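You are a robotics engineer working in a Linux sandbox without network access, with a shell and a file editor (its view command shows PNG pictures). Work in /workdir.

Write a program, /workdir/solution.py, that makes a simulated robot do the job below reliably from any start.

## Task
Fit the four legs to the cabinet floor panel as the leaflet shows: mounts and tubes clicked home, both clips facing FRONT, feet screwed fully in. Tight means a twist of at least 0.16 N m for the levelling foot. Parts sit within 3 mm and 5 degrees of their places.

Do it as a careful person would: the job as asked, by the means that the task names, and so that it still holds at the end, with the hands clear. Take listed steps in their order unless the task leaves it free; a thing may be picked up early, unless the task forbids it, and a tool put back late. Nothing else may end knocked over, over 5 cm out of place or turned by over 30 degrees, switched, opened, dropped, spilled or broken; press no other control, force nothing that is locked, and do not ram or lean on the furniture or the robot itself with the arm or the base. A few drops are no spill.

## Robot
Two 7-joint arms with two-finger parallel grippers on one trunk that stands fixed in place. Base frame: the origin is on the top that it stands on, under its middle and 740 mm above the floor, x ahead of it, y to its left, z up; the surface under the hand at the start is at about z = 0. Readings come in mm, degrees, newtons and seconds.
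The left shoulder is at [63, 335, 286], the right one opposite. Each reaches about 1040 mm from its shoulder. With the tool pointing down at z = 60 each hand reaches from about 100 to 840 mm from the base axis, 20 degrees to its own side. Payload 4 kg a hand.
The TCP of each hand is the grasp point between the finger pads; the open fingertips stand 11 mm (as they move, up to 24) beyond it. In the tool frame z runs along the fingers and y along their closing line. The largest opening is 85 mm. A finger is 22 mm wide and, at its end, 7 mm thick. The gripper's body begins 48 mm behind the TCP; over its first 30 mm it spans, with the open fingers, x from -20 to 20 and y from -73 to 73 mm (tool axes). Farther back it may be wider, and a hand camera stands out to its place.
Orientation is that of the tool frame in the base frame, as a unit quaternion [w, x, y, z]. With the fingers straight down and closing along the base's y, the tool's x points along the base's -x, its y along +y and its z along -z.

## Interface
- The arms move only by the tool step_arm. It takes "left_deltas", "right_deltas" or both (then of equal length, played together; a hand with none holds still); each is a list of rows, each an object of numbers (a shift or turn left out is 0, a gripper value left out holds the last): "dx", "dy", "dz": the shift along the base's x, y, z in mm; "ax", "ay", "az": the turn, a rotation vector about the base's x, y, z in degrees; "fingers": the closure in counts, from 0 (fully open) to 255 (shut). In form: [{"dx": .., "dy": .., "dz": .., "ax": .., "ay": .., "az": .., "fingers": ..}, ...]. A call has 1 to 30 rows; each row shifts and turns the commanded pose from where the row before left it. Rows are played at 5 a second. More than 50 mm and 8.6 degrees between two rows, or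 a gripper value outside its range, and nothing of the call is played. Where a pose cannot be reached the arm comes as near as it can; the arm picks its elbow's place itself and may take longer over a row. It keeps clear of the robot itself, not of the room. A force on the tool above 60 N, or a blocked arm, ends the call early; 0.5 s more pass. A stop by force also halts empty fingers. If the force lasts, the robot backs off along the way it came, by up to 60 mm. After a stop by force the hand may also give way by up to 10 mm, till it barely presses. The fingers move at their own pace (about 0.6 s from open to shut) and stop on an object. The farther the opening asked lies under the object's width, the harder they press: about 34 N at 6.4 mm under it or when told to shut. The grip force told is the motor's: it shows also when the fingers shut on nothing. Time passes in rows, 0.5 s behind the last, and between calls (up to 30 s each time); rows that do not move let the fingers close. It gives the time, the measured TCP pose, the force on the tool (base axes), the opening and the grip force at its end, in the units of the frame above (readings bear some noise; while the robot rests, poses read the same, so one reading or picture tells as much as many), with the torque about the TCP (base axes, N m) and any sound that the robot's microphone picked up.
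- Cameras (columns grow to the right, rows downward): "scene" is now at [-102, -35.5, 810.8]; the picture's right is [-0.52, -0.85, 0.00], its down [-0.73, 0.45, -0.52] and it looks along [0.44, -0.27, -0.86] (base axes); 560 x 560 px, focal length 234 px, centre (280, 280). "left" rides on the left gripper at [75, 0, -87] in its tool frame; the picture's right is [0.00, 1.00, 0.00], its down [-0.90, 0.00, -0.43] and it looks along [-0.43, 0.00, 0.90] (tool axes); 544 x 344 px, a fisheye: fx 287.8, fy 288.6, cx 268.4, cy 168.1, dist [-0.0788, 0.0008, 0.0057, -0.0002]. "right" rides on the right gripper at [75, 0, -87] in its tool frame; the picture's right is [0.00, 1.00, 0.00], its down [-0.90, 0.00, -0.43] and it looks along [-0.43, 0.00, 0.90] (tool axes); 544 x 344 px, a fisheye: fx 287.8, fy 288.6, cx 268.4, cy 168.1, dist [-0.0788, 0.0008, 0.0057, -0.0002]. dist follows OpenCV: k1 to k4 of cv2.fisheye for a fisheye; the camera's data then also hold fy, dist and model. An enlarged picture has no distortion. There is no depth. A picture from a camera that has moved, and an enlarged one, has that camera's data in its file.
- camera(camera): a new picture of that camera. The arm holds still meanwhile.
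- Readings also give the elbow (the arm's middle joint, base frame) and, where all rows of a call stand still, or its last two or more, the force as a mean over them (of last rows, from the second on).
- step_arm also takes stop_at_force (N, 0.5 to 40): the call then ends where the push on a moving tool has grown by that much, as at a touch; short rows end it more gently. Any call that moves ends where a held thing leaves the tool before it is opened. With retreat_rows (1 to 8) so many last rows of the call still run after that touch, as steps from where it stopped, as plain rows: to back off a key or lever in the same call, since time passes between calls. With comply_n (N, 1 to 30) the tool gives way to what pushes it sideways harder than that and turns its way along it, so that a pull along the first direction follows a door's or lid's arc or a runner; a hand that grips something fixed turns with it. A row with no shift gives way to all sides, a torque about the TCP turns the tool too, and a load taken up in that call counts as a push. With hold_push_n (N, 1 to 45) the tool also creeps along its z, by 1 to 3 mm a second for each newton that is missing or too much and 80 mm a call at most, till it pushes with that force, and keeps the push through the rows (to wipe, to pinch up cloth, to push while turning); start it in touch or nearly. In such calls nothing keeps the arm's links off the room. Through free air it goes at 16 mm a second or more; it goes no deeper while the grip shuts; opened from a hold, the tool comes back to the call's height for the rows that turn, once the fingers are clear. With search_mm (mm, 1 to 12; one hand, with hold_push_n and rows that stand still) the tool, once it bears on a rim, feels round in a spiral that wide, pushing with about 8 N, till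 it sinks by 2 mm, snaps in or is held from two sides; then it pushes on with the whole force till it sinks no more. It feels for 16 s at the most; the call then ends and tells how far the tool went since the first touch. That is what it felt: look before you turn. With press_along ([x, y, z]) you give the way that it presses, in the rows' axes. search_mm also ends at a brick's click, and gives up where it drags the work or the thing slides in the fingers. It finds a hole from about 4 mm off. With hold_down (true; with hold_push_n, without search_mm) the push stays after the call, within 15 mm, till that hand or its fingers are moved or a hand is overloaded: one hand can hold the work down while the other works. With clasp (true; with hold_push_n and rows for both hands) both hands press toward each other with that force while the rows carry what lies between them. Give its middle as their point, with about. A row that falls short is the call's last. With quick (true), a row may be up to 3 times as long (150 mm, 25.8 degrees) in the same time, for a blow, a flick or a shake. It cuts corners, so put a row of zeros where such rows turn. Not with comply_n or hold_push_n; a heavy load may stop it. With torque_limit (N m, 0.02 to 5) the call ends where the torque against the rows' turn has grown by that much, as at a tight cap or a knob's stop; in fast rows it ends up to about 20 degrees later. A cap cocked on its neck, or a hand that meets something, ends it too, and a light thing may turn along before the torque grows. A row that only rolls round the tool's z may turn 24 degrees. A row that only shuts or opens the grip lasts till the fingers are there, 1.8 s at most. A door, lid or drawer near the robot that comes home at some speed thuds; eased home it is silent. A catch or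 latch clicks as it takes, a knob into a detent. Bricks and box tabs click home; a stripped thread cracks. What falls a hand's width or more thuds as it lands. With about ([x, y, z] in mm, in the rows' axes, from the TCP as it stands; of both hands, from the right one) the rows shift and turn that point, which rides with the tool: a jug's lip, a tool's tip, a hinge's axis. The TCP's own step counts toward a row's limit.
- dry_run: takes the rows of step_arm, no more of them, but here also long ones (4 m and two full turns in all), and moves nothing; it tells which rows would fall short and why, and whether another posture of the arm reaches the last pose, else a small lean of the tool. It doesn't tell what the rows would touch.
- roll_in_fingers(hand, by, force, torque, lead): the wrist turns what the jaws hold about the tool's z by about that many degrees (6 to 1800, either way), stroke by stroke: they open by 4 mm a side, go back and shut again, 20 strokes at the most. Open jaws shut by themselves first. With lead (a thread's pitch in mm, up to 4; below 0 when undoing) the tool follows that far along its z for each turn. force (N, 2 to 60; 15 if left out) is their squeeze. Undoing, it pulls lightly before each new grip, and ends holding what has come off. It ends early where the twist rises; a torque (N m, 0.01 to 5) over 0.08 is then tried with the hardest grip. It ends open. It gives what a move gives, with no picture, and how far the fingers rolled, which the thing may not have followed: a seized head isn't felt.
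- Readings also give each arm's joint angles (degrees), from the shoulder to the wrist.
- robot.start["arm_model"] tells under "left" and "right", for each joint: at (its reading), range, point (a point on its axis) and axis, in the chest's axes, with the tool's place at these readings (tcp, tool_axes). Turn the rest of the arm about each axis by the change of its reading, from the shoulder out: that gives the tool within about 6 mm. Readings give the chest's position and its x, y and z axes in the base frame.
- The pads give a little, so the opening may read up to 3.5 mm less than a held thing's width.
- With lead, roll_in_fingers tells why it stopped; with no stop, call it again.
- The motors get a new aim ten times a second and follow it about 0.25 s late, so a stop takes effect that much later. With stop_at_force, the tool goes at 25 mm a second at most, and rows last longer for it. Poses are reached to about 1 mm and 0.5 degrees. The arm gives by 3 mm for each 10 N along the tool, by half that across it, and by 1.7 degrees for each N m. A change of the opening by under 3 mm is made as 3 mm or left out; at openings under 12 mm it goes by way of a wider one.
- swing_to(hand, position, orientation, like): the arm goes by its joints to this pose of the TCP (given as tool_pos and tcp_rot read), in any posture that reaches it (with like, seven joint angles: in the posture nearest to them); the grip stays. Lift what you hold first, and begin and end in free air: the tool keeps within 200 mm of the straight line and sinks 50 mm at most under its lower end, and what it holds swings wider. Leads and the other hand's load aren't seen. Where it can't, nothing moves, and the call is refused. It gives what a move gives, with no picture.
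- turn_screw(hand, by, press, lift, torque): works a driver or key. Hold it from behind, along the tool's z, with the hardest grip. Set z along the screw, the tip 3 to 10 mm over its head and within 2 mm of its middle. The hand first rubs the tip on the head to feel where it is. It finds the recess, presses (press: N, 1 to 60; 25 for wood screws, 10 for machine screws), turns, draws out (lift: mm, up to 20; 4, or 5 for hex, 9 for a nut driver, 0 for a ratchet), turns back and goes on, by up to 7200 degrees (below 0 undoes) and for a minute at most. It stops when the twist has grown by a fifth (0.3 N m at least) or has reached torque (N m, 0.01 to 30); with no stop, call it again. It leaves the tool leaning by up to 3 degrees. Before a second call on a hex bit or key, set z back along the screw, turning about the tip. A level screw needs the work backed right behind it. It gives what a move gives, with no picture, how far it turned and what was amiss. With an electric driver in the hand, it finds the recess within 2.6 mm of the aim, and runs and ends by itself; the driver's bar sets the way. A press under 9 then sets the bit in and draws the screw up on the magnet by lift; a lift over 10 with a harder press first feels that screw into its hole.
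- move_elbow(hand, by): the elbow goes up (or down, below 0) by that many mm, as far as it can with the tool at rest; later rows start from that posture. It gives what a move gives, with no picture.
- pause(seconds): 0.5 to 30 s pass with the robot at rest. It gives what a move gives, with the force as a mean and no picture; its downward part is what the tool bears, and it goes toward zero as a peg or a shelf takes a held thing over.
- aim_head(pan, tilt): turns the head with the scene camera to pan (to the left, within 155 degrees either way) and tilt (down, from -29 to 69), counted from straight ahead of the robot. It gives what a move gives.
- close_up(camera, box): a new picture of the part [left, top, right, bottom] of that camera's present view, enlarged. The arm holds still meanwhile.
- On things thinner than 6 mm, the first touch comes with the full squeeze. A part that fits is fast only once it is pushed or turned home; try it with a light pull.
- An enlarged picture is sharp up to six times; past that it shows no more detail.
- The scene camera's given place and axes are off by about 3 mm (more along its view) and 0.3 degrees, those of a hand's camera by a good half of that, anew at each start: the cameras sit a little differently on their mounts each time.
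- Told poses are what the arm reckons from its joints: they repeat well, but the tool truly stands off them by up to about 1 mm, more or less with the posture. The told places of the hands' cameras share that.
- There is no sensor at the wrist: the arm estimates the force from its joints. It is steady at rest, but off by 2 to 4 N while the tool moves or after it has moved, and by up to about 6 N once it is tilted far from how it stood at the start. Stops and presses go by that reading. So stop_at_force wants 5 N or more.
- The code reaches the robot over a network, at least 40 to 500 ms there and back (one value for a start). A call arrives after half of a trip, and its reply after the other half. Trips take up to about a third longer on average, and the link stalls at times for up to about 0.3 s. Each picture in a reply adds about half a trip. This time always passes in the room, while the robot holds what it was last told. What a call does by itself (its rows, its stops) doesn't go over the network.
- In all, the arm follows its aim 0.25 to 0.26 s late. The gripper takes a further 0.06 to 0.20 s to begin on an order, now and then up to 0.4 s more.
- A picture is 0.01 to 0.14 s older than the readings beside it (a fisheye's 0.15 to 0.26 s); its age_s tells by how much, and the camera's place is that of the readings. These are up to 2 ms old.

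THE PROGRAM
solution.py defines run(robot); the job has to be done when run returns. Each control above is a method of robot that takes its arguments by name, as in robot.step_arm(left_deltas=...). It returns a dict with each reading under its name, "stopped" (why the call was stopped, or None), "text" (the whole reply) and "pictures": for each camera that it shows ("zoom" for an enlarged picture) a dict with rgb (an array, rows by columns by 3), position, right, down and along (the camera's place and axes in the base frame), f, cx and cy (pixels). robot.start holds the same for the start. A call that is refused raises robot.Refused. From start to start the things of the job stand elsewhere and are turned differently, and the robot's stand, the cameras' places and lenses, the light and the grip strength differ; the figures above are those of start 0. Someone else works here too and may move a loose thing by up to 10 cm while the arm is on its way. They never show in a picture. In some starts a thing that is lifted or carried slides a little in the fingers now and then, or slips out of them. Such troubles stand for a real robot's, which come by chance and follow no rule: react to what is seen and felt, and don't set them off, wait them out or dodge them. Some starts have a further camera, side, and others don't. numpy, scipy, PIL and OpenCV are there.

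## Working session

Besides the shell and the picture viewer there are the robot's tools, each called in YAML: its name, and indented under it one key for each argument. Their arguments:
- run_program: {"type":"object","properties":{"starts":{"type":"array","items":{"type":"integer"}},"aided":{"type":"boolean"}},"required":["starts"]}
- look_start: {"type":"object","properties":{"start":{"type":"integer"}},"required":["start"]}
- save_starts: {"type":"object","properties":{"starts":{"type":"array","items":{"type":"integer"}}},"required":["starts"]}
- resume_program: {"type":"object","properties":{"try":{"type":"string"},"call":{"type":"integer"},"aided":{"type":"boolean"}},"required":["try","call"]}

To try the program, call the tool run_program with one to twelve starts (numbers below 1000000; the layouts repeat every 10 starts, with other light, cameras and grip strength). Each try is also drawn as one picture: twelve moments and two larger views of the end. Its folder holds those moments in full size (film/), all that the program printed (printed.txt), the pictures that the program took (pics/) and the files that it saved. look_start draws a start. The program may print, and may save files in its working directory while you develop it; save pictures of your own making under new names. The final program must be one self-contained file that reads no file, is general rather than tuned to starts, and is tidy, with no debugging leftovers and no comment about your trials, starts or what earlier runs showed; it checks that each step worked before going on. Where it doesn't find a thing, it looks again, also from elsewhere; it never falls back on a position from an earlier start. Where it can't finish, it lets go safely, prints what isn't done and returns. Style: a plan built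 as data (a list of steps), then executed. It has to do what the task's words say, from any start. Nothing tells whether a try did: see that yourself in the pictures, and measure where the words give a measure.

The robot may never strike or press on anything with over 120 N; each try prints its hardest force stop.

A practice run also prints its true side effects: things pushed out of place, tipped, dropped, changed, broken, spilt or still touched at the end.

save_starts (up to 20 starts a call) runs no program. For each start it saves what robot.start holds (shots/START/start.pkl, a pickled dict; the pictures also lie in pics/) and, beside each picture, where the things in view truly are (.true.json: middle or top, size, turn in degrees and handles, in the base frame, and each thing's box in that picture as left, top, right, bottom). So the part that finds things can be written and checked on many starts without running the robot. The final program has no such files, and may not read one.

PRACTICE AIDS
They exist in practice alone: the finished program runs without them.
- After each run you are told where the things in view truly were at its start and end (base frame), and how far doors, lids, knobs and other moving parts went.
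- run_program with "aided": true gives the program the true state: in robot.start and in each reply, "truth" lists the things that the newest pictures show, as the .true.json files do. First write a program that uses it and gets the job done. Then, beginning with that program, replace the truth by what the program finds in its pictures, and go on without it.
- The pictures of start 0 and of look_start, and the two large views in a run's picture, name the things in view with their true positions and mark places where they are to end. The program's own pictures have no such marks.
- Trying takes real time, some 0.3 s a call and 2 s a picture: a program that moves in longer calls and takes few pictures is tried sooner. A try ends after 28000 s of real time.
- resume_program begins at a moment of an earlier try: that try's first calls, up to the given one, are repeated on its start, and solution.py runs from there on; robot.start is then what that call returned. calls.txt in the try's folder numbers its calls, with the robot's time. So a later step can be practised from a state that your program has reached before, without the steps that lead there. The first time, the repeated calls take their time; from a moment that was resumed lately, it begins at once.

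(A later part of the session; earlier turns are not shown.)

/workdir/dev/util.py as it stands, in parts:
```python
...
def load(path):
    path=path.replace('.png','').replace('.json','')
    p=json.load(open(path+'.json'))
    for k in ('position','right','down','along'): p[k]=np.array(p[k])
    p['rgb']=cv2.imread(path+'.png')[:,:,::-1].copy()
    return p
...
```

View /workdir/pics/m.png

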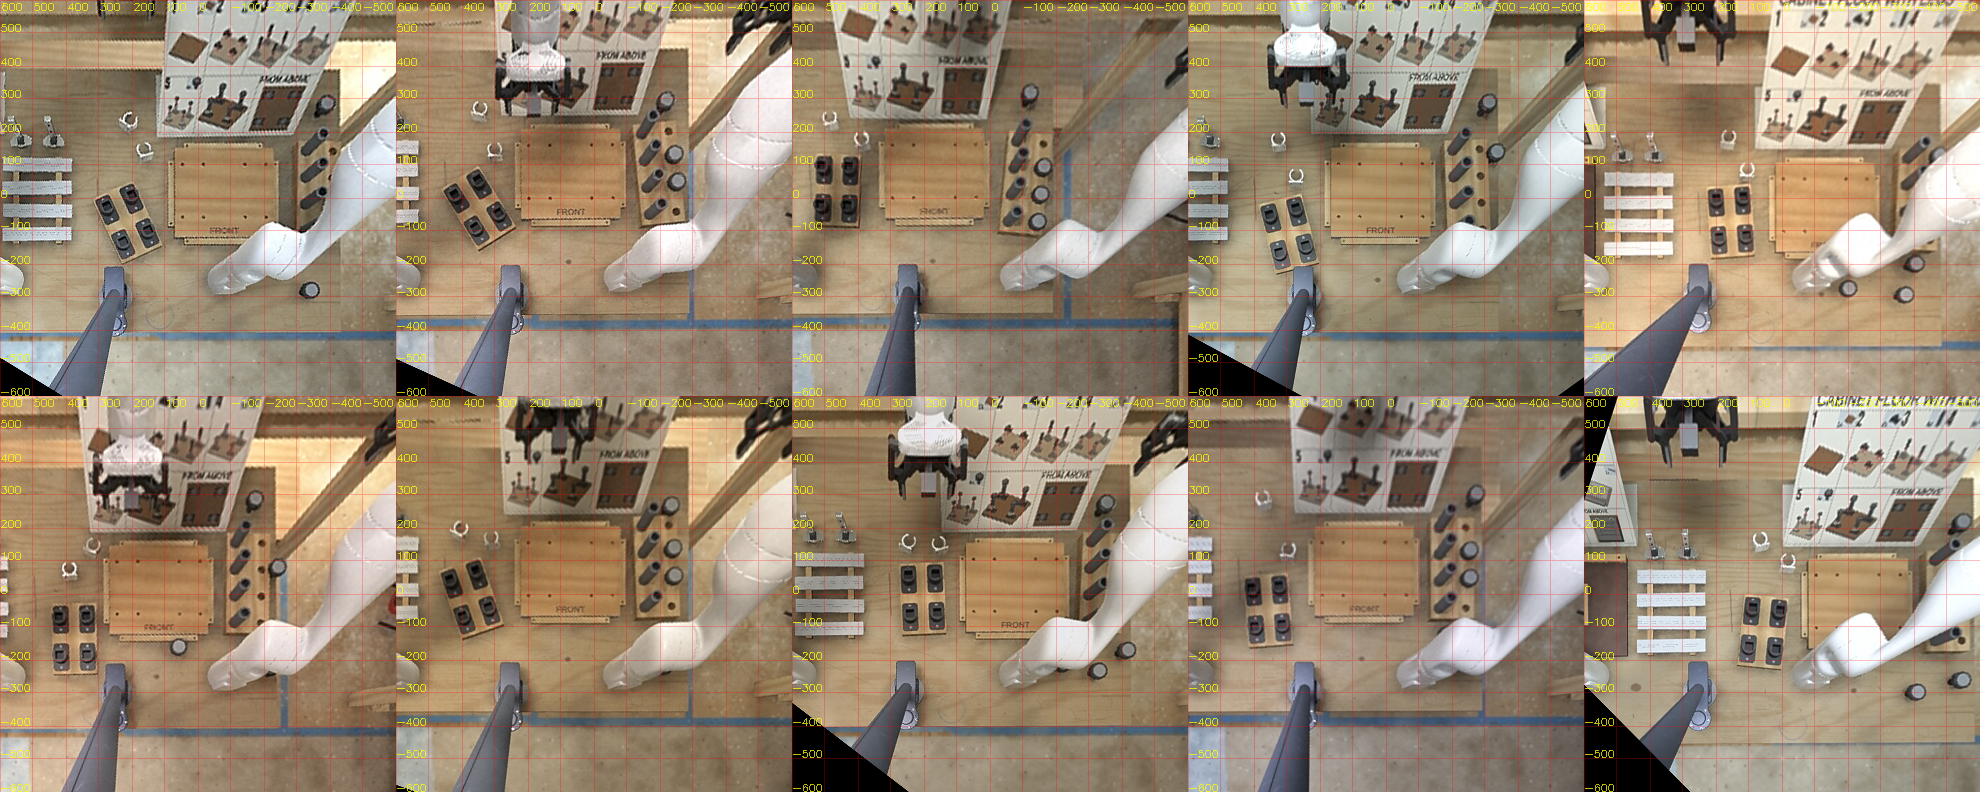

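View /workdir/pics/m2.png

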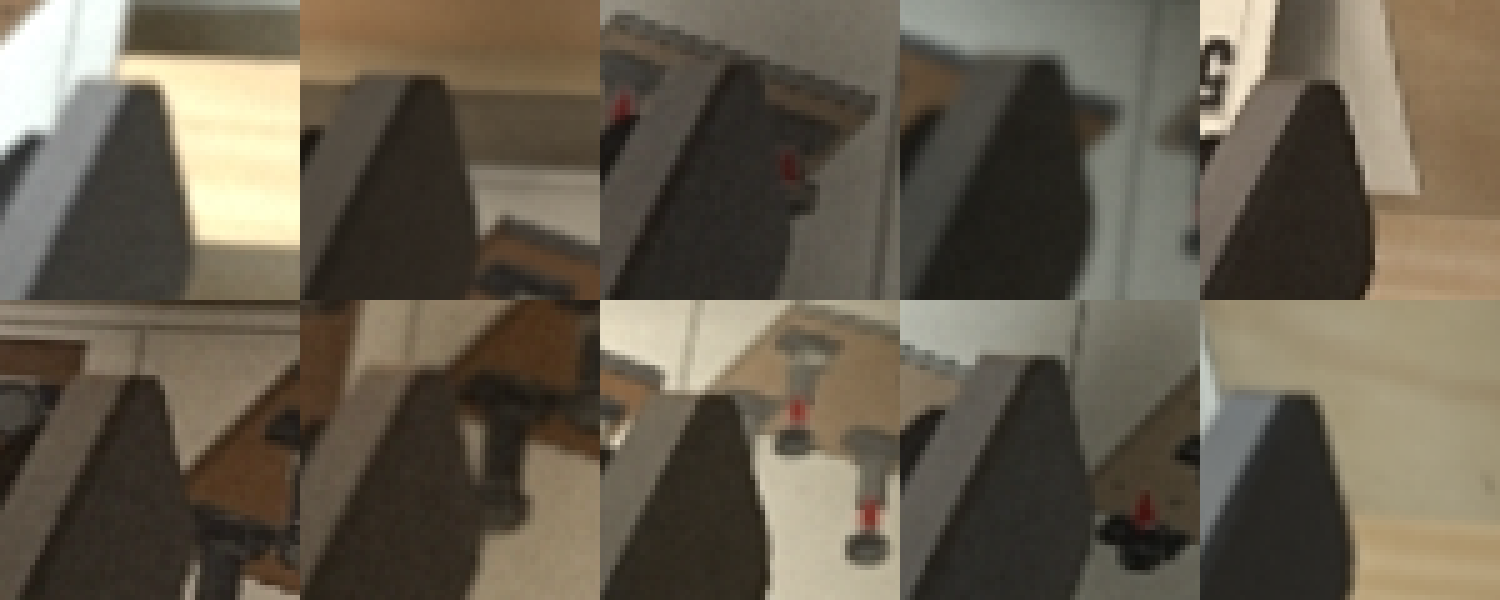

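```bash
cd /workdir; ls; ls dev runs shots pics; cat dev/base.py; cat dev/util.py; cat dev/mont.py
```

```text
dev
pics
runs
shots
solution.py
start0
dev:
base.py
mont.py
t1.py
t2.py
util.py

pics:
m.png
m0.png
m1.png
m2.png

runs:
002_start1
003_start2
004_start2
005_start2
006_start2
007_start2
008_start2
009_start2
010_start2
011_start2
012_start2

shots:
0
1
2
3
4
5
6
7
8
9
import numpy as np, cv2, json, pickle
from scipy.spatial.transform import Rotation as Rot
DOWN = Rot.from_quat([0,1,0,0])
def q2r(q): return Rot.from_quat([q[1],q[2],q[3],q[0]])
def ori(yaw, tilt=0):
    return Rot.from_euler('z',yaw,degrees=True)*Rot.from_euler('y',tilt,degrees=True)*DOWN
class R:
    def __init__(s, robot):
        s.r=robot; s.last=dict(robot.start); s.n=0
    def upd(s,rep):
        s.last.update(rep); return rep
    def pos(s,h): return np.array(s.last[h+'_tool_pos'],float)
    def rot(s,h): return q2r(s.last[h+'_tcp_rot'])
    def step(s,h,rows,**kw):
        rep=s.upd(s.r.step_arm(**{h+'_deltas':rows},**kw))
        return rep
    def move(s,h,p=None,R=None,fingers=None,mm=40,deg=8,**kw):
        p0=s.pos(h); R0=s.rot(h)
        p=p0 if p is None else np.array(p,float); R=R0 if R is None else R
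        d=p-p0; rv=np.degrees((R*R0.inv()).as_rotvec())
        n=max(1,int(np.ceil(max(np.linalg.norm(d)/mm,np.linalg.norm(rv)/deg))))
        row=dict(zip(['dx','dy','dz','ax','ay','az'],map(float,np.r_[d,rv]/n)))
        if fingers is not None: row['fingers']=fingers
        while n>0:
            k=min(n,30); rep=s.step(h,[row]*k,**kw); n-=k
            if rep['stopped']: break
        s.say(h,'move',rep)
        return rep
    def say(s,h,tag,rep):
        print(tag,h,s.pos(h),np.round((s.rot(h)*DOWN.inv()).as_euler('ZYX',degrees=True),1),'F',rep.get(h+'_ft_force'),'T',rep.get(h+'_torque'),'w',rep.get(h+'_width'),rep.get(h+'_finger_force'),'J',rep.get(h+'_joint angles'),'stop',rep['stopped'],'t',rep.get('clock'), {k:v for k,v in rep.items() if not k.startswith(('left_','right_','chest','head','clock','stopped','text','pictures','truth','left joints','right joints'))})
    def cam(s,c):
        rep=s.upd(s.r.camera(camera=c)); return rep['pictures'][c]
    def zoom(s,c,box):
        rep=s.r.close_up(camera=c,box=[int(b) for b in box]); return rep['pictures']['zoom']
def project(pic,P):
    P=np.atleast_2d(np.array(P,float))-pic['position']
    x,y,z=P@pic['right'],P@pic['down'],P@pic['along']
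    if pic.get('model')=='fisheye':
        r=np.hypot(x,y); t=np.arctan2(r,z); k=pic['dist']
        td=t*(1+k[0]*t**2+k[1]*t**4+k[2]*t**6+k[3]*t**8)/np.maximum(r,1e-9)
        return np.c_[pic['cx']+pic['f']*x*td,pic['cy']+pic['fy']*y*td]
    return np.c_[pic['cx']+pic['f']*x/z,pic['cy']+pic.get('fy',pic['f'])*y/z]
def zoom_at(s,c,pic,P,half):
    u,v=project(pic,P)[0]
    return s.zoom(c,[u-half,v-half,u+half,v+half])
def extra(rep):
    return [l for l in rep['text'].split('\n') if not l.startswith(('left_','right_','chest','head','clock','left joints','right joints'))]
def do(s,h,rows,tag='do',**kw):
    rep=s.step(h,rows,**kw); s.say(h,tag,rep); print('   ',extra(rep)); return rep
def look(s,h,P,half=50):
    p=s.cam(h); u,v=project(p,P)[0]; H,W=p['rgb'].shape[:2]
    u=np.clip(u,half,W-half); v=np.clip(v,half,H-half)
    return s.zoom(h,[u-half,v-half,u+half,v+half])
def tr(s,P,r=40):
    print('    truth',[(t['name'][-5:],t['centre'],t['yaw'],t['tilt'],t['foot_top_z']) for t in s.last.get('truth',[]) if np.hypot(t['centre'][0]-P[0],t['centre'][1]-P[1])<r])
np.set_printoptions(suppress=True,precision=2,linewidth=200)
def brief(s,h,tag,P=None):
    L=s.last
    t=[(t['name'][-4:],t['centre'],t['yaw'],t['tilt']) for t in L.get('truth',[]) if (P is not None and np.hypot(t['centre'][0]-P[0],t['centre'][1]-P[1])<40)]
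    print(tag,s.pos(h),round((s.rot(h)*DOWN.inv()).as_euler('ZYX',degrees=True)[0],1),'F',L[h+'_ft_force'],'T',L[h+'_torque'],'w',L[h+'_width'],[l[:70] for l in extra(L)],' '.join('%s%s%d/%d'%(a,[int(x) for x in b],c,d) for a,b,c,d in t))
def brief(s,h,tag,P=None):
    L=s.last
    t=[t for t in L.get('truth',[]) if (P is not None and np.hypot(t['centre'][0]-P[0],t['centre'][1]-P[1])<40) or 'panel' in t['name']]
    print(tag,s.pos(h),np.round((s.rot(h)*DOWN.inv()).as_euler('ZYX',degrees=True),1),'F',L[h+'_ft_force'],'T',L[h+'_torque'],'w',L[h+'_width'],[l[:40] for l in extra(L)],' '.join('%s(%d,%d,%d|%d-%d)%d/%d'%(a['name'][-4:],*a['centre'],*a['foot_top_z'],a['yaw'],a['tilt']) for a in t))
import numpy as np, cv2, json, sys
sys.path.insert(0,'/workdir/dev')
from base import project
def load(path):
    path=path.replace('.png','').replace('.json','')
    p=json.load(open(path+'.json'))
    for k in ('position','right','down','along'): p[k]=np.array(p[k])
    p['rgb']=cv2.imread(path+'.png')[:,:,::-1].copy()
    return p
def ortho(pic,c,z,half,res):
    n=int(2*half*res); g=(np.arange(n)-(n-1)/2)/res
    X,Y=np.meshgrid(c[0]-g,c[1]-g,indexing='ij')
    uv=project(pic,np.c_[X.ravel(),Y.ravel(),np.full(n*n,z)]).reshape(n,n,2).astype(np.float32)-0.5
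    return cv2.remap(pic['rgb'],uv[...,0],uv[...,1],cv2.INTER_CUBIC)
def grid(im,half,res,step=10,gamma=1):
    im=(255*(im/255.)**gamma).astype(np.uint8).copy(); n=im.shape[0]
    o=im.copy()
    for k in range(-int(half//step),int(half//step)+1):
        a=int(round((n-1)/2-k*step*res))
        cv2.line(o,(a,0),(a,n),(255,0,0),1); cv2.line(o,(0,a),(n,a),(255,0,0),1)
        cv2.putText(im,str(k*step),(a+1,10),0,0.35,(255,255,0)); cv2.putText(im,str(k*step),(0,a-1),0,0.35,(255,255,0))
    return cv2.addWeighted(im,0.75,o,0.25,0)
def save(n,im): cv2.imwrite('/workdir/pics/'+n+'.png',im[:,:,::-1])
import sys
from PIL import Image, ImageDraw
out=sys.argv[1]; cols=int(sys.argv[2]); fs=sys.argv[3:]
ims=[Image.open(f).convert('RGB') for f in fs]
w=max(i.width for i in ims); h=max(i.height for i in ims)
W=Image.new('RGB',(w*cols,h*((len(ims)+cols-1)//cols)))
for k,i in enumerate(ims):
    ImageDraw.Draw(i).text((3,3),fs[k].split('/')[-1],fill=(255,0,0))
    W.paste(i,(w*(k%cols),h*(k//cols)))
W.save(out)
```

View /workdir/start0/pics/000_scene.png

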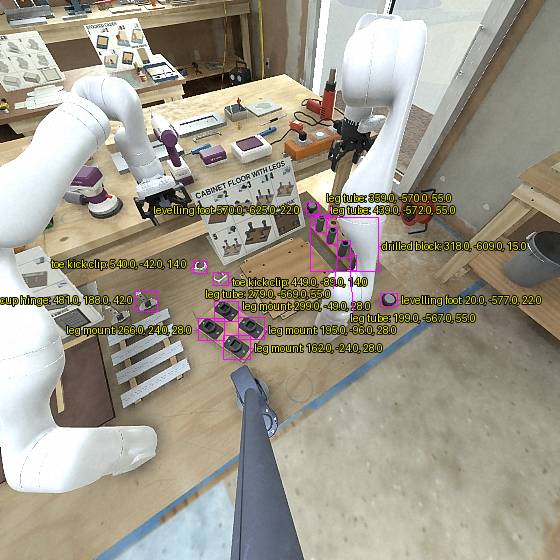

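```bash
cd /workdir; ls shots/0 shots/0/pics; cat dev/t1.py | head -40; python3 - <<'E'
import json,glob,pickle
for s in range(10):
    seen={}
    for f in sorted(glob.glob(f'shots/{s}/pics/*.true.json')):
        d=json.load(open(f))
        L=d if isinstance(d,list) else d.get('things',d)
        for t in L:
            seen[(t['name'],tuple(t.get('centre',t.get('top'))))]=t
    st=pickle.load(open(f'shots/{s}/start.pkl','rb'))
    print('==',s,list(st['pictures'].keys()),st['left_tool_pos'],st['right_tool_pos'],st['head pan, tilt'],st['chest position'])
    for k,t in sorted(seen.items()):
        print('   ',k[0],k[1],t.get('yaw'),t.get('size'))
E
```

```text
shots/0:
pics
start.pkl

shots/0/pics:
000_left.json
000_left.png
000_left.true.json
000_right.json
000_right.png
000_right.true.json
000_scene.json
000_scene.png
000_scene.true.json
from util import *
d='/workdir/runs/003_start2/pics/'
a=grid(ortho(load(d+'003_zoom'),(370,-80),19,170,2.4),170,2.4,20)
b=grid(ortho(load(d+'007_zoom'),(262,178),48,51,8),51,8,10,0.7)
c=grid(ortho(load(d+'007_zoom'),(262,178),24,51,8),51,8,10,0.7)
e=grid(ortho(load(d+'014_zoom'),(474,140),28,34,12),34,12,5)
save('m',np.vstack([np.hstack([a,b]),np.hstack([c,e])]))
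== 0 ['scene', 'right', 'left'] [542.1, -33.3, 287.7] [427.5, -619.2, 331.1] [-31.5, 58.8] [-0.1, -0.0, 285.7]
    cup hinge (481.0, 188.0, 42.0) -93.0 [64.0, 36.0, 83.0]
    drilled block (318.0, -609.0, 15.0) -91.0 [128.0, 300.0, 30.0]
    leg mount (162.0, -24.0, 28.0) 25.0 [84.0, 48.0, 40.0]
    leg mount (195.0, -96.0, 28.0) 25.0 [84.0, 48.0, 40.0]
    leg mount (266.0, 24.0, 28.0) 25.0 [84.0, 48.0, 40.0]
    leg mount (299.0, -49.0, 28.0) 25.0 [84.0, 48.0, 40.0]
    leg tube (199.0, -567.0, 55.0) -91.0 [34.0, 34.0, 90.0]
    leg tube (279.0, -569.0, 55.0) -91.0 [34.0, 34.0, 90.0]
    leg tube (359.0, -570.0, 55.0) -91.0 [34.0, 34.0, 90.0]
    leg tube (439.0, -572.0, 55.0) -91.0 [34.0, 34.0, 90.0]
    levelling foot (20.0, -577.0, 22.0) 55.0 [52.0, 52.0, 44.0]
    levelling foot (108.0, -489.0, 22.0) -23.0 [52.0, 52.0, 44.0]
    levelling foot (277.0, -649.0, 30.0) -91.0 [52.0, 52.0, 44.0]
    levelling foot (570.0, -625.0, 22.0) -86.0 [52.0, 52.0, 44.0]
    toe kick clip (449.0, -89.0, 14.0) -73.0 [42.0, 46.0, 28.0]
    toe kick clip (540.0, -42.0, 14.0) -130.0 [42.0, 46.0, 28.0]
== 1 ['scene', 'right', 'left', 'side'] [372.5, -52.4, 251.7] [481.0, -510.6, 268.5] [-24.4, 58.4] [-0.1, -0.1, 285.8]
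    cabinet floor panel (370.0, -180.0, 10.0) -90.0 [300.0, 270.0, 19.0]
    drilled block (363.0, -440.0, 15.0) -85.0 [128.0, 300.0, 30.0]
    leg mount (199.0, 106.0, 28.0) 32.0 [84.0, 48.0, 40.0]
    leg mount (241.0, 37.0, 28.0) 32.0 [84.0, 48.0, 40.0]
    leg mount (296.0, 165.0, 28.0) 32.0 [84.0, 48.0, 40.0]
    leg mount (338.0, 97.0, 28.0) 32.0 [84.0, 48.0, 40.0]
    leg tube (240.0, -412.0, 55.0) -85.0 [34.0, 34.0, 90.0]
    leg tube (320.0, -404.0, 55.0) -85.0 [34.0, 34.0, 90.0]
    leg tube (399.0, -397.0, 55.0) -85.0 [34.0, 34.0, 90.0]
    leg tube (479.0, -389.0, 55.0) -85.0 [34.0, 34.0, 90.0]
    levelling foot (124.0, -470.0, 22.0) 44.0 [52.0, 52.0, 44.0]
    levelling foot (327.0, -484.0, 30.0) -85.0 [52.0, 52.0, 44.0]
    levelling foot (407.0, -476.0, 30.0) -85.0 [52.0, 52.0, 44.0]
    levelling foot (568.0, -456.0, 22.0) 107.0 [52.0, 52.0, 44.0]
    toe kick clip (443.0, 50.0, 14.0) -88.0 [42.0, 46.0, 28.0]
    toe kick clip (567.0, 95.0, 14.0) -99.0 [42.0, 46.0, 28.0]
== 2 ['scene', 'right', 'left', 'side'] [539.7, -62.7, 305.0] [430.7, -616.7, 246.5] [-13.1, 59.5] [-0.0, -0.0, 285.5]
    cabinet floor panel (370.0, -80.0, 10.0) -90.0 [300.0, 270.0, 19.0]
    leaflet (642.0, -33.0, 133.0) -91.0 [420.0, 193.0, 265.0]
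    leg mount (262.0, 178.0, 28.0) -2.0 [84.0, 48.0, 40.0]
    leg mount (265.0, 258.0, 28.0) -2.0 [84.0, 48.0, 40.0]
    leg mount (376.0, 174.0, 28.0) -2.0 [84.0, 48.0, 40.0]
    leg mount (379.0, 254.0, 28.0) -2.0 [84.0, 48.0, 40.0]
    leg tube (218.0, -300.0, 55.0) -96.0 [34.0, 34.0, 90.0]
    leg tube (297.0, -308.0, 55.0) -96.0 [34.0, 34.0, 90.0]
    leg tube (377.0, -316.0, 55.0) -96.0 [34.0, 34.0, 90.0]
    leg tube (456.0, -325.0, 55.0) -96.0 [34.0, 34.0, 90.0]
    levelling foot (209.0, -379.0, 30.0) -96.0 [52.0, 52.0, 44.0]
    levelling foot (289.0, -387.0, 30.0) -96.0 [52.0, 52.0, 44.0]
    levelling foot (368.0, -396.0, 30.0) -96.0 [52.0, 52.0, 44.0]
    levelling foot (589.0, -360.0, 22.0) 108.0 [52.0, 52.0, 44.0]
    toe kick clip (474.0, 140.0, 14.0) -79.0 [42.0, 46.0, 28.0]
    toe kick clip (538.0, 238.0, 14.0) -77.0 [42.0, 46.0, 28.0]
== 3 ['scene', 'right', 'left', 'side'] [375.9, -16.7, 271.3] [449.9, -591.3, 283.9] [-28.3, 59.7] [0.1, 0.1, 285.8]
    drilled block (320.0, -486.0, 15.0) -88.0 [128.0, 300.0, 30.0]
    drilled board (195.0, 49.0, 10.0) -76.0 [136.0, 216.0, 19.0]
    leg mount (129.0, 73.0, 28.0) 14.0 [84.0, 48.0, 40.0]
    leg mount (149.0, -4.0, 28.0) 14.0 [84.0, 48.0, 40.0]
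    leg mount (240.0, 102.0, 28.0) 14.0 [84.0, 48.0, 40.0]
    leg mount (260.0, 24.0, 28.0) 14.0 [84.0, 48.0, 40.0]
    leg tube (199.0, -450.0, 55.0) -88.0 [34.0, 34.0, 90.0]
    leg tube (279.0, -448.0, 55.0) -88.0 [34.0, 34.0, 90.0]
    leg tube (359.0, -445.0, 55.0) -88.0 [34.0, 34.0, 90.0]
    leg tube (439.0, -442.0, 55.0) -88.0 [34.0, 34.0, 90.0]
    levelling foot (99.0, -525.0, 22.0) 123.0 [52.0, 52.0, 44.0]
    levelling foot (118.0, -430.0, 22.0) 83.0 [52.0, 52.0, 44.0]
    levelling foot (425.0, -565.0, 22.0) -26.0 [52.0, 52.0, 44.0]
    levelling foot (571.0, -541.0, 22.0) 175.0 [52.0, 52.0, 44.0]
    toe kick clip (368.0, 25.0, 14.0) -92.0 [42.0, 46.0, 28.0]
    toe kick clip (479.0, 79.0, 14.0) -83.0 [42.0, 46.0, 28.0]
== 4 ['scene', 'right', 'left'] [376.3, -3.4, 345.3] [168.5, -662.3, 323.9] [-47.9, 65.7] [-0.1, 0.1, 285.9]
    cup hinge (431.0, 138.0, 42.0) -93.0 [64.0, 36.0, 83.0]
    drilled block (287.0, -655.0, 15.0) -93.0 [128.0, 300.0, 30.0]
    leg mount (168.0, -57.0, 28.0) 4.0 [84.0, 48.0, 40.0]
    leg mount (174.0, -137.0, 28.0) 4.0 [84.0, 48.0, 40.0]
    leg mount (282.0, -49.0, 28.0) 4.0 [84.0, 48.0, 40.0]
    leg mount (288.0, -129.0, 28.0) 4.0 [84.0, 48.0, 40.0]
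    leg tube (169.0, -608.0, 55.0) -93.0 [34.0, 34.0, 90.0]
    leg tube (249.0, -613.0, 55.0) -93.0 [34.0, 34.0, 90.0]
    leg tube (329.0, -617.0, 55.0) -93.0 [34.0, 34.0, 90.0]
    leg tube (409.0, -622.0, 55.0) -93.0 [34.0, 34.0, 90.0]
    levelling foot (-1.0, -607.0, 22.0) 75.0 [52.0, 52.0, 44.0]
    levelling foot (18.0, -439.0, 22.0) -1.0 [52.0, 52.0, 44.0]
    levelling foot (91.0, -638.0, 22.0) -178.0 [52.0, 52.0, 44.0]
    levelling foot (404.0, -702.0, 30.0) -93.0 [52.0, 52.0, 44.0]
    toe kick clip (382.0, -143.0, 14.0) -96.0 [42.0, 46.0, 28.0]
    toe kick clip (482.0, -86.0, 14.0) -99.0 [42.0, 46.0, 28.0]
== 5 ['scene', 'right', 'left'] [374.4, -35.7, 259.0] [468.3, -587.5, 264.6] [-19.5, 63.0] [-0.1, 0.1, 285.6]
    cabinet floor panel (320.0, -130.0, 10.0) -90.0 [300.0, 270.0, 19.0]
    leaflet (604.0, -130.0, 133.0) -90.0 [420.0, 193.0, 265.0]
    leg mount (114.0, 167.0, 28.0) 1.0 [84.0, 48.0, 40.0]
    leg mount (115.0, 87.0, 28.0) 1.0 [84.0, 48.0, 40.0]
    leg mount (228.0, 168.0, 28.0) 1.0 [84.0, 48.0, 40.0]
    leg mount (229.0, 88.0, 28.0) 1.0 [84.0, 48.0, 40.0]
    leg tube (213.0, -355.0, 55.0) -91.0 [34.0, 34.0, 90.0]
    leg tube (293.0, -356.0, 55.0) -91.0 [34.0, 34.0, 90.0]
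    leg tube (373.0, -358.0, 55.0) -91.0 [34.0, 34.0, 90.0]
    leg tube (453.0, -359.0, 55.0) -91.0 [34.0, 34.0, 90.0]
    levelling foot (74.0, -455.0, 22.0) 129.0 [52.0, 52.0, 44.0]
    levelling foot (138.0, -186.0, 22.0) 87.0 [52.0, 52.0, 44.0]
    levelling foot (373.0, -480.0, 22.0) -106.0 [52.0, 52.0, 44.0]
    levelling foot (575.0, -415.0, 22.0) 121.0 [52.0, 52.0, 44.0]
    toe kick clip (383.0, 143.0, 14.0) -86.0 [42.0, 46.0, 28.0]
    toe kick clip (456.0, 72.0, 14.0) -113.0 [42.0, 46.0, 28.0]
== 6 ['scene', 'right', 'left', 'side'] [450.9, -90.0, 280.3] [449.5, -512.1, 290.5] [-19.3, 60.6] [0.1, -0.1, 285.8]
    drilled block (377.0, -435.0, 15.0) -88.0 [128.0, 300.0, 30.0]
    leaflet (650.0, -187.0, 133.0) -90.0 [420.0, 193.0, 265.0]
    leg mount (223.0, 141.0, 28.0) 19.0 [84.0, 48.0, 40.0]
    leg mount (249.0, 65.0, 28.0) 19.0 [84.0, 48.0, 40.0]
    leg mount (331.0, 178.0, 28.0) 19.0 [84.0, 48.0, 40.0]
    leg mount (357.0, 103.0, 28.0) 19.0 [84.0, 48.0, 40.0]
    leg tube (255.0, -399.0, 55.0) -88.0 [34.0, 34.0, 90.0]
    leg tube (335.0, -396.0, 55.0) -88.0 [34.0, 34.0, 90.0]
    leg tube (415.0, -393.0, 55.0) -88.0 [34.0, 34.0, 90.0]
    leg tube (495.0, -390.0, 55.0) -88.0 [34.0, 34.0, 90.0]
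    levelling foot (77.0, -453.0, 22.0) 134.0 [52.0, 52.0, 44.0]
    levelling foot (338.0, -476.0, 30.0) -88.0 [52.0, 52.0, 44.0]
    levelling foot (418.0, -473.0, 30.0) -88.0 [52.0, 52.0, 44.0]
    levelling foot (548.0, -471.0, 22.0) 100.0 [52.0, 52.0, 44.0]
    toe kick clip (469.0, 60.0, 14.0) -80.0 [42.0, 46.0, 28.0]
    toe kick clip (498.0, 155.0, 14.0) -118.0 [42.0, 46.0, 28.0]
== 7 ['scene', 'right', 'left'] [372.4, -53.7, 283.9] [452.7, -561.0, 250.1] [-37.4, 58.6] [0.0, -0.2, 285.9]
    drilled block (327.0, -589.0, 15.0) -93.0 [128.0, 300.0, 30.0]
    drilled board (286.0, -47.0, 10.0) -88.0 [136.0, 216.0, 19.0]
    leg mount (228.0, -10.0, 28.0) 2.0 [84.0, 48.0, 40.0]
    leg mount (231.0, -90.0, 28.0) 2.0 [84.0, 48.0, 40.0]
    leg mount (342.0, -5.0, 28.0) 2.0 [84.0, 48.0, 40.0]
    leg mount (345.0, -85.0, 28.0) 2.0 [84.0, 48.0, 40.0]
    leg tube (209.0, -543.0, 55.0) -93.0 [34.0, 34.0, 90.0]
    leg tube (289.0, -547.0, 55.0) -93.0 [34.0, 34.0, 90.0]
    leg tube (369.0, -551.0, 55.0) -93.0 [34.0, 34.0, 90.0]
    leg tube (449.0, -555.0, 55.0) -93.0 [34.0, 34.0, 90.0]
    levelling foot (58.0, -569.0, 22.0) -65.0 [52.0, 52.0, 44.0]
    levelling foot (79.0, -463.0, 22.0) 180.0 [52.0, 52.0, 44.0]
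    levelling foot (119.0, -655.0, 22.0) -158.0 [52.0, 52.0, 44.0]
    levelling foot (556.0, -594.0, 22.0) -124.0 [52.0, 52.0, 44.0]
    toe kick clip (452.0, -99.0, 14.0) -72.0 [42.0, 46.0, 28.0]
    toe kick clip (459.0, -4.0, 14.0) -116.0 [42.0, 46.0, 28.0]
== 8 ['scene', 'right', 'left', 'side'] [538.5, -72.8, 315.7] [442.0, -608.8, 251.0] [-16.7, 59.8] [0.1, -0.0, 285.6]
    drilled block (370.0, -442.0, 15.0) -90.0 [128.0, 300.0, 30.0]
    leaflet (654.0, -180.0, 133.0) -90.0 [420.0, 193.0, 265.0]
    leg mount (192.0, 147.0, 28.0) 4.0 [84.0, 48.0, 40.0]
    leg mount (198.0, 67.0, 28.0) 4.0 [84.0, 48.0, 40.0]
    leg mount (306.0, 155.0, 28.0) 4.0 [84.0, 48.0, 40.0]
    leg mount (312.0, 75.0, 28.0) 4.0 [84.0, 48.0, 40.0]
    leg tube (250.0, -401.0, 55.0) -90.0 [34.0, 34.0, 90.0]
    leg tube (330.0, -402.0, 55.0) -90.0 [34.0, 34.0, 90.0]
    leg tube (410.0, -402.0, 55.0) -90.0 [34.0, 34.0, 90.0]
    leg tube (490.0, -402.0, 55.0) -90.0 [34.0, 34.0, 90.0]
    levelling foot (168.0, -418.0, 22.0) -164.0 [52.0, 52.0, 44.0]
    levelling foot (330.0, -482.0, 30.0) -90.0 [52.0, 52.0, 44.0]
    levelling foot (410.0, -482.0, 30.0) -90.0 [52.0, 52.0, 44.0]
    levelling foot (580.0, -506.0, 22.0) 127.0 [52.0, 52.0, 44.0]
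    toe kick clip (433.0, 50.0, 14.0) -98.0 [42.0, 46.0, 28.0]
    toe kick clip (592.0, 126.0, 14.0) -73.0 [42.0, 46.0, 28.0]
== 9 ['scene', 'right', 'left', 'side'] [375.6, -13.0, 345.9] [209.0, -781.5, 254.3] [-45.3, 58.6] [0.1, -0.0, 285.7]
    cup hinge (431.0, 38.0, 42.0) -93.0 [64.0, 36.0, 83.0]
    drilled block (270.0, -742.0, 15.0) -90.0 [128.0, 300.0, 30.0]
    leg mount (125.0, -225.0, 28.0) -6.0 [84.0, 48.0, 40.0]
    leg mount (133.0, -146.0, 28.0) -6.0 [84.0, 48.0, 40.0]
    leg mount (238.0, -237.0, 28.0) -6.0 [84.0, 48.0, 40.0]
    leg mount (246.0, -157.0, 28.0) -6.0 [84.0, 48.0, 40.0]
    leg tube (150.0, -702.0, 55.0) -90.0 [34.0, 34.0, 90.0]
    leg tube (230.0, -702.0, 55.0) -90.0 [34.0, 34.0, 90.0]
    leg tube (310.0, -702.0, 55.0) -90.0 [34.0, 34.0, 90.0]
    leg tube (390.0, -702.0, 55.0) -90.0 [34.0, 34.0, 90.0]
    levelling foot (-3.0, -640.0, 22.0) -100.0 [52.0, 52.0, 44.0]
    levelling foot (31.0, -772.0, 22.0) 102.0 [52.0, 52.0, 44.0]
    levelling foot (71.0, -468.0, 22.0) -124.0 [52.0, 52.0, 44.0]
    levelling foot (495.0, -775.0, 22.0) -43.0 [52.0, 52.0, 44.0]
    toe kick clip (398.0, -269.0, 14.0) -96.0 [42.0, 46.0, 28.0]
    toe kick clip (464.0, -186.0, 14.0) -77.0 [42.0, 46.0, 28.0]
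```

```bash
cd /workdir; python3 - <<'E'
import pickle,pprint
st=pickle.load(open('shots/0/start.pkl','rb'))
pprint.pprint(st['arm_model'],width=200)
print([k for k in st])
print({k:v for k,v in st['pictures']['left'].items() if k!='rgb'})
print({k:v for k,v in st['pictures']['scene'].items() if k!='rgb'})
E
cat solution.py | tail -40; ls runs/003_start2 runs/003_start2/pics
```

```text
{'left': {'at': [32.67, 44.07, -11.43, 45.16, 7.92, 91.31, 139.29],
          'axis': [[0.0, 0.0, -1.0], [0.5398, 0.8418, 0.0], [0.5855, -0.3755, 0.7185], [0.649, 0.7482, -0.1379], [0.7573, -0.6527, 0.0232], [0.6528, 0.7575, -0.0002], [0.0001, -0.0003, -1.0]],
          'point': [[60.0, 330.0, -128.3], [62.9, 334.5, 0.0], [189.5, 260.9, 151.2], [308.5, 177.1, 303.2], [462.3, 36.3, 308.9], [542.4, -32.9, 311.4], [542.3, -33.1, 143.9]],
          'range': [[-175.0, 175.0], [-126.0, 126.0], [-175.0, 175.0], [2.0, 145.0], [-175.0, 175.0], [-117.0, 117.0], [-175.0, 175.0]],
          'slides': [False, False, False, False, False, False, False],
          'tcp': [542.3, -33.2, 1.9],
          'tool_axes': [[-1.0, 0.0007, -0.0001], [0.0007, 1.0, -0.0003], [0.0001, -0.0003, -1.0]]},
 'right': {'at': [-22.7, 22.23, 24.29, 75.66, -9.03, 84.0, -133.7],
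           'axis': [[0.0, 0.0, 1.0], [0.3859, 0.9226, 0.0], [-0.349, 0.146, -0.9257], [0.703, 0.6939, -0.1556], [-0.6868, 0.7193, 0.1048], [0.7233, 0.6906, 0.0005], [-0.0001, -0.0006, 1.0]],
           'point': [[60.0, -330.0, -128.3], [57.9, -335.0, 0.0], [128.9, -371.5, 194.8], [206.8, -397.8, 388.5], [354.4, -543.3, 365.7], [427.3, -619.4, 354.6], [427.4, -619.2, 187.1]],
           'range': [[-175.0, 175.0], [-126.0, 126.0], [-175.0, 175.0], [2.0, 145.0], [-175.0, 175.0], [-117.0, 117.0], [-175.0, 175.0]],
           'slides': [False, False, False, False, False, False, False],
           'tcp': [427.4, -619.1, 45.1],
           'tool_axes': [[-1.0, 0.0005, -0.0001], [0.0005, 1.0, 0.0006], [0.0001, 0.0006, -1.0]]}}
['stopped', 'text', 'clock', 'left_tool_pos', 'left_tcp_rot', 'left_ft_force', 'left_torque', 'left_width', 'left_finger_force', 'left_joint angles', 'left_elbow', 'right_tool_pos', 'right_tcp_rot', 'right_ft_force', 'right_torque', 'right_width', 'right_finger_force', 'right_joint angles', 'right_elbow', 'chest position', 'chest axes', 'head pan, tilt', 'pictures', 'arm_model']
{'position': array([467.5, -33.6, 374.6]), 'right': array([1.3e-03, 1.0e+00, 4.0e-04]), 'down': array([ 0.9022, -0.0014,  0.4315]), 'along': array([ 4.315e-01, -3.000e-04, -9.022e-01]), 'f': 287.8, 'cx': 268.4, 'cy': 168.1, 'fy': 288.6, 'dist': array([-0.0788,  0.0008,  0.0057, -0.0002]), 'model': 'fisheye', 'age_s': 0.187}
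{'position': array([-102. ,  -35.5,  810.8]), 'right': array([-0.5223, -0.8528,  0.    ]), 'down': array([-0.7297,  0.4469, -0.5176]), 'along': array([ 0.4414, -0.2703, -0.8556]), 'f': 234.5, 'cx': 280.0, 'cy': 280.0, 'age_s': 0.048}
def tr(s,P,r=40):
    print('    truth',[(t['name'][-5:],t['centre'],t['yaw'],t['tilt'],t['foot_top_z']) for t in s.last.get('truth',[]) if np.hypot(t['centre'][0]-P[0],t['centre'][1]-P[1])<r])
np.set_printoptions(suppress=True,precision=2,linewidth=200)
def brief(s,h,tag,P=None):
    L=s.last
    t=[(t['name'][-4:],t['centre'],t['yaw'],t['tilt']) for t in L.get('truth',[]) if (P is not None and np.hypot(t['centre'][0]-P[0],t['centre'][1]-P[1])<40)]
    print(tag,s.pos(h),round((s.rot(h)*DOWN.inv()).as_euler('ZYX',degrees=True)[0],1),'F',L[h+'_ft_force'],'T',L[h+'_torque'],'w',L[h+'_width'],[l[:70] for l in extra(L)],' '.join('%s%s%d/%d'%(a,[int(x) for x in b],c,d) for a,b,c,d in t))
def brief(s,h,tag,P=None):
    L=s.last
    t=[t for t in L.get('truth',[]) if (P is not None and np.hypot(t['centre'][0]-P[0],t['centre'][1]-P[1])<40) or 'panel' in t['name']]
    print(tag,s.pos(h),np.round((s.rot(h)*DOWN.inv()).as_euler('ZYX',degrees=True),1),'F',L[h+'_ft_force'],'T',L[h+'_torque'],'w',L[h+'_width'],[l[:40] for l in extra(L)],' '.join('%s(%d,%d,%d|%d-%d)%d/%d'%(a['name'][-4:],*a['centre'],*a['foot_top_z'],a['yaw'],a['tilt']) for a in t))
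def run(robot):
    s=R(robot); h='left'
    P=[295,15]
    s.cam('scene')
    def heard(w): return w in s.last['text']
    def press():
        for f in (18,22,25,28,31,35,40,45):
            s.step(h,[{}]*5,hold_push_n=f); brief(s,h,'hold',P)
            if heard('snap'): break
        s.step(h,[{}]*4,hold_push_n=2); brief(s,h,'hold',P)
    press()
    for k in range(5):
        s.step(h,[{'dz':2},{},{},{}]); brief(s,h,'pull',P)
        if heard('pop'): break
    s.step(h,[{}]*8,hold_push_n=8)
    press()
    for k in range(6):
        s.step(h,[{'ax':1},{},{},{}]); brief(s,h,'tiltx',P)
        if heard('pop'): break
    s.step(h,[{'ax':-1}]*(k+1)+[{}]*3); brief(s,h,'back',P)
    press()
    for k in range(6):
        s.step(h,[{'ay':1},{},{},{}]); brief(s,h,'tilty',P)
        if heard('pop'): break
    s.step(h,[{'ay':-1}]*(k+1)+[{}]*3); brief(s,h,'back',P)
    press()
    for k in range(6):
        s.step(h,[{'az':-1},{},{},{}]); brief(s,h,'twist',P)
        if heard('pop'): break
runs/003_start2:
calls.txt
film
film.png
pics
printed.txt
solution.py

runs/003_start2/pics:
000_left.json
000_left.png
000_right.json
000_right.png
000_scene.json
000_scene.png
000_side.json
000_side.png
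002_zoom.json
002_zoom.png
003_zoom.json
003_zoom.png
004_zoom.json
004_zoom.png
005_zoom.json
005_zoom.png
006_left.json
006_left.png
007_zoom.json
007_zoom.png
010_left.json
010_left.png
011_zoom.json
011_zoom.png
013_left.json
013_left.png
014_zoom.json
014_zoom.png
018_left.json
018_left.png
019_zoom.json
019_zoom.png
021_left.json
021_left.png
025_right.json
025_right.png
026_zoom.json
026_zoom.png
```

```bash
cd /workdir; P=runs/003_start2/pics; python3 dev/mont.py pics/m.png 3 $P/002_zoom.png $P/003_zoom.png $P/004_zoom.png $P/005_zoom.png $P/007_zoom.png $P/011_zoom.png;  python3 dev/mont.py pics/m0.png 3 $P/014_zoom.png $P/019_zoom.png $P/026_zoom.png $P/006_left.png $P/018_left.png $P/025_right.png; python3 dev/mont.py pics/m1.png 3 shots/{1,3,4,5,7,9}/pics/000_scene.png
```

```text
(no output)
```

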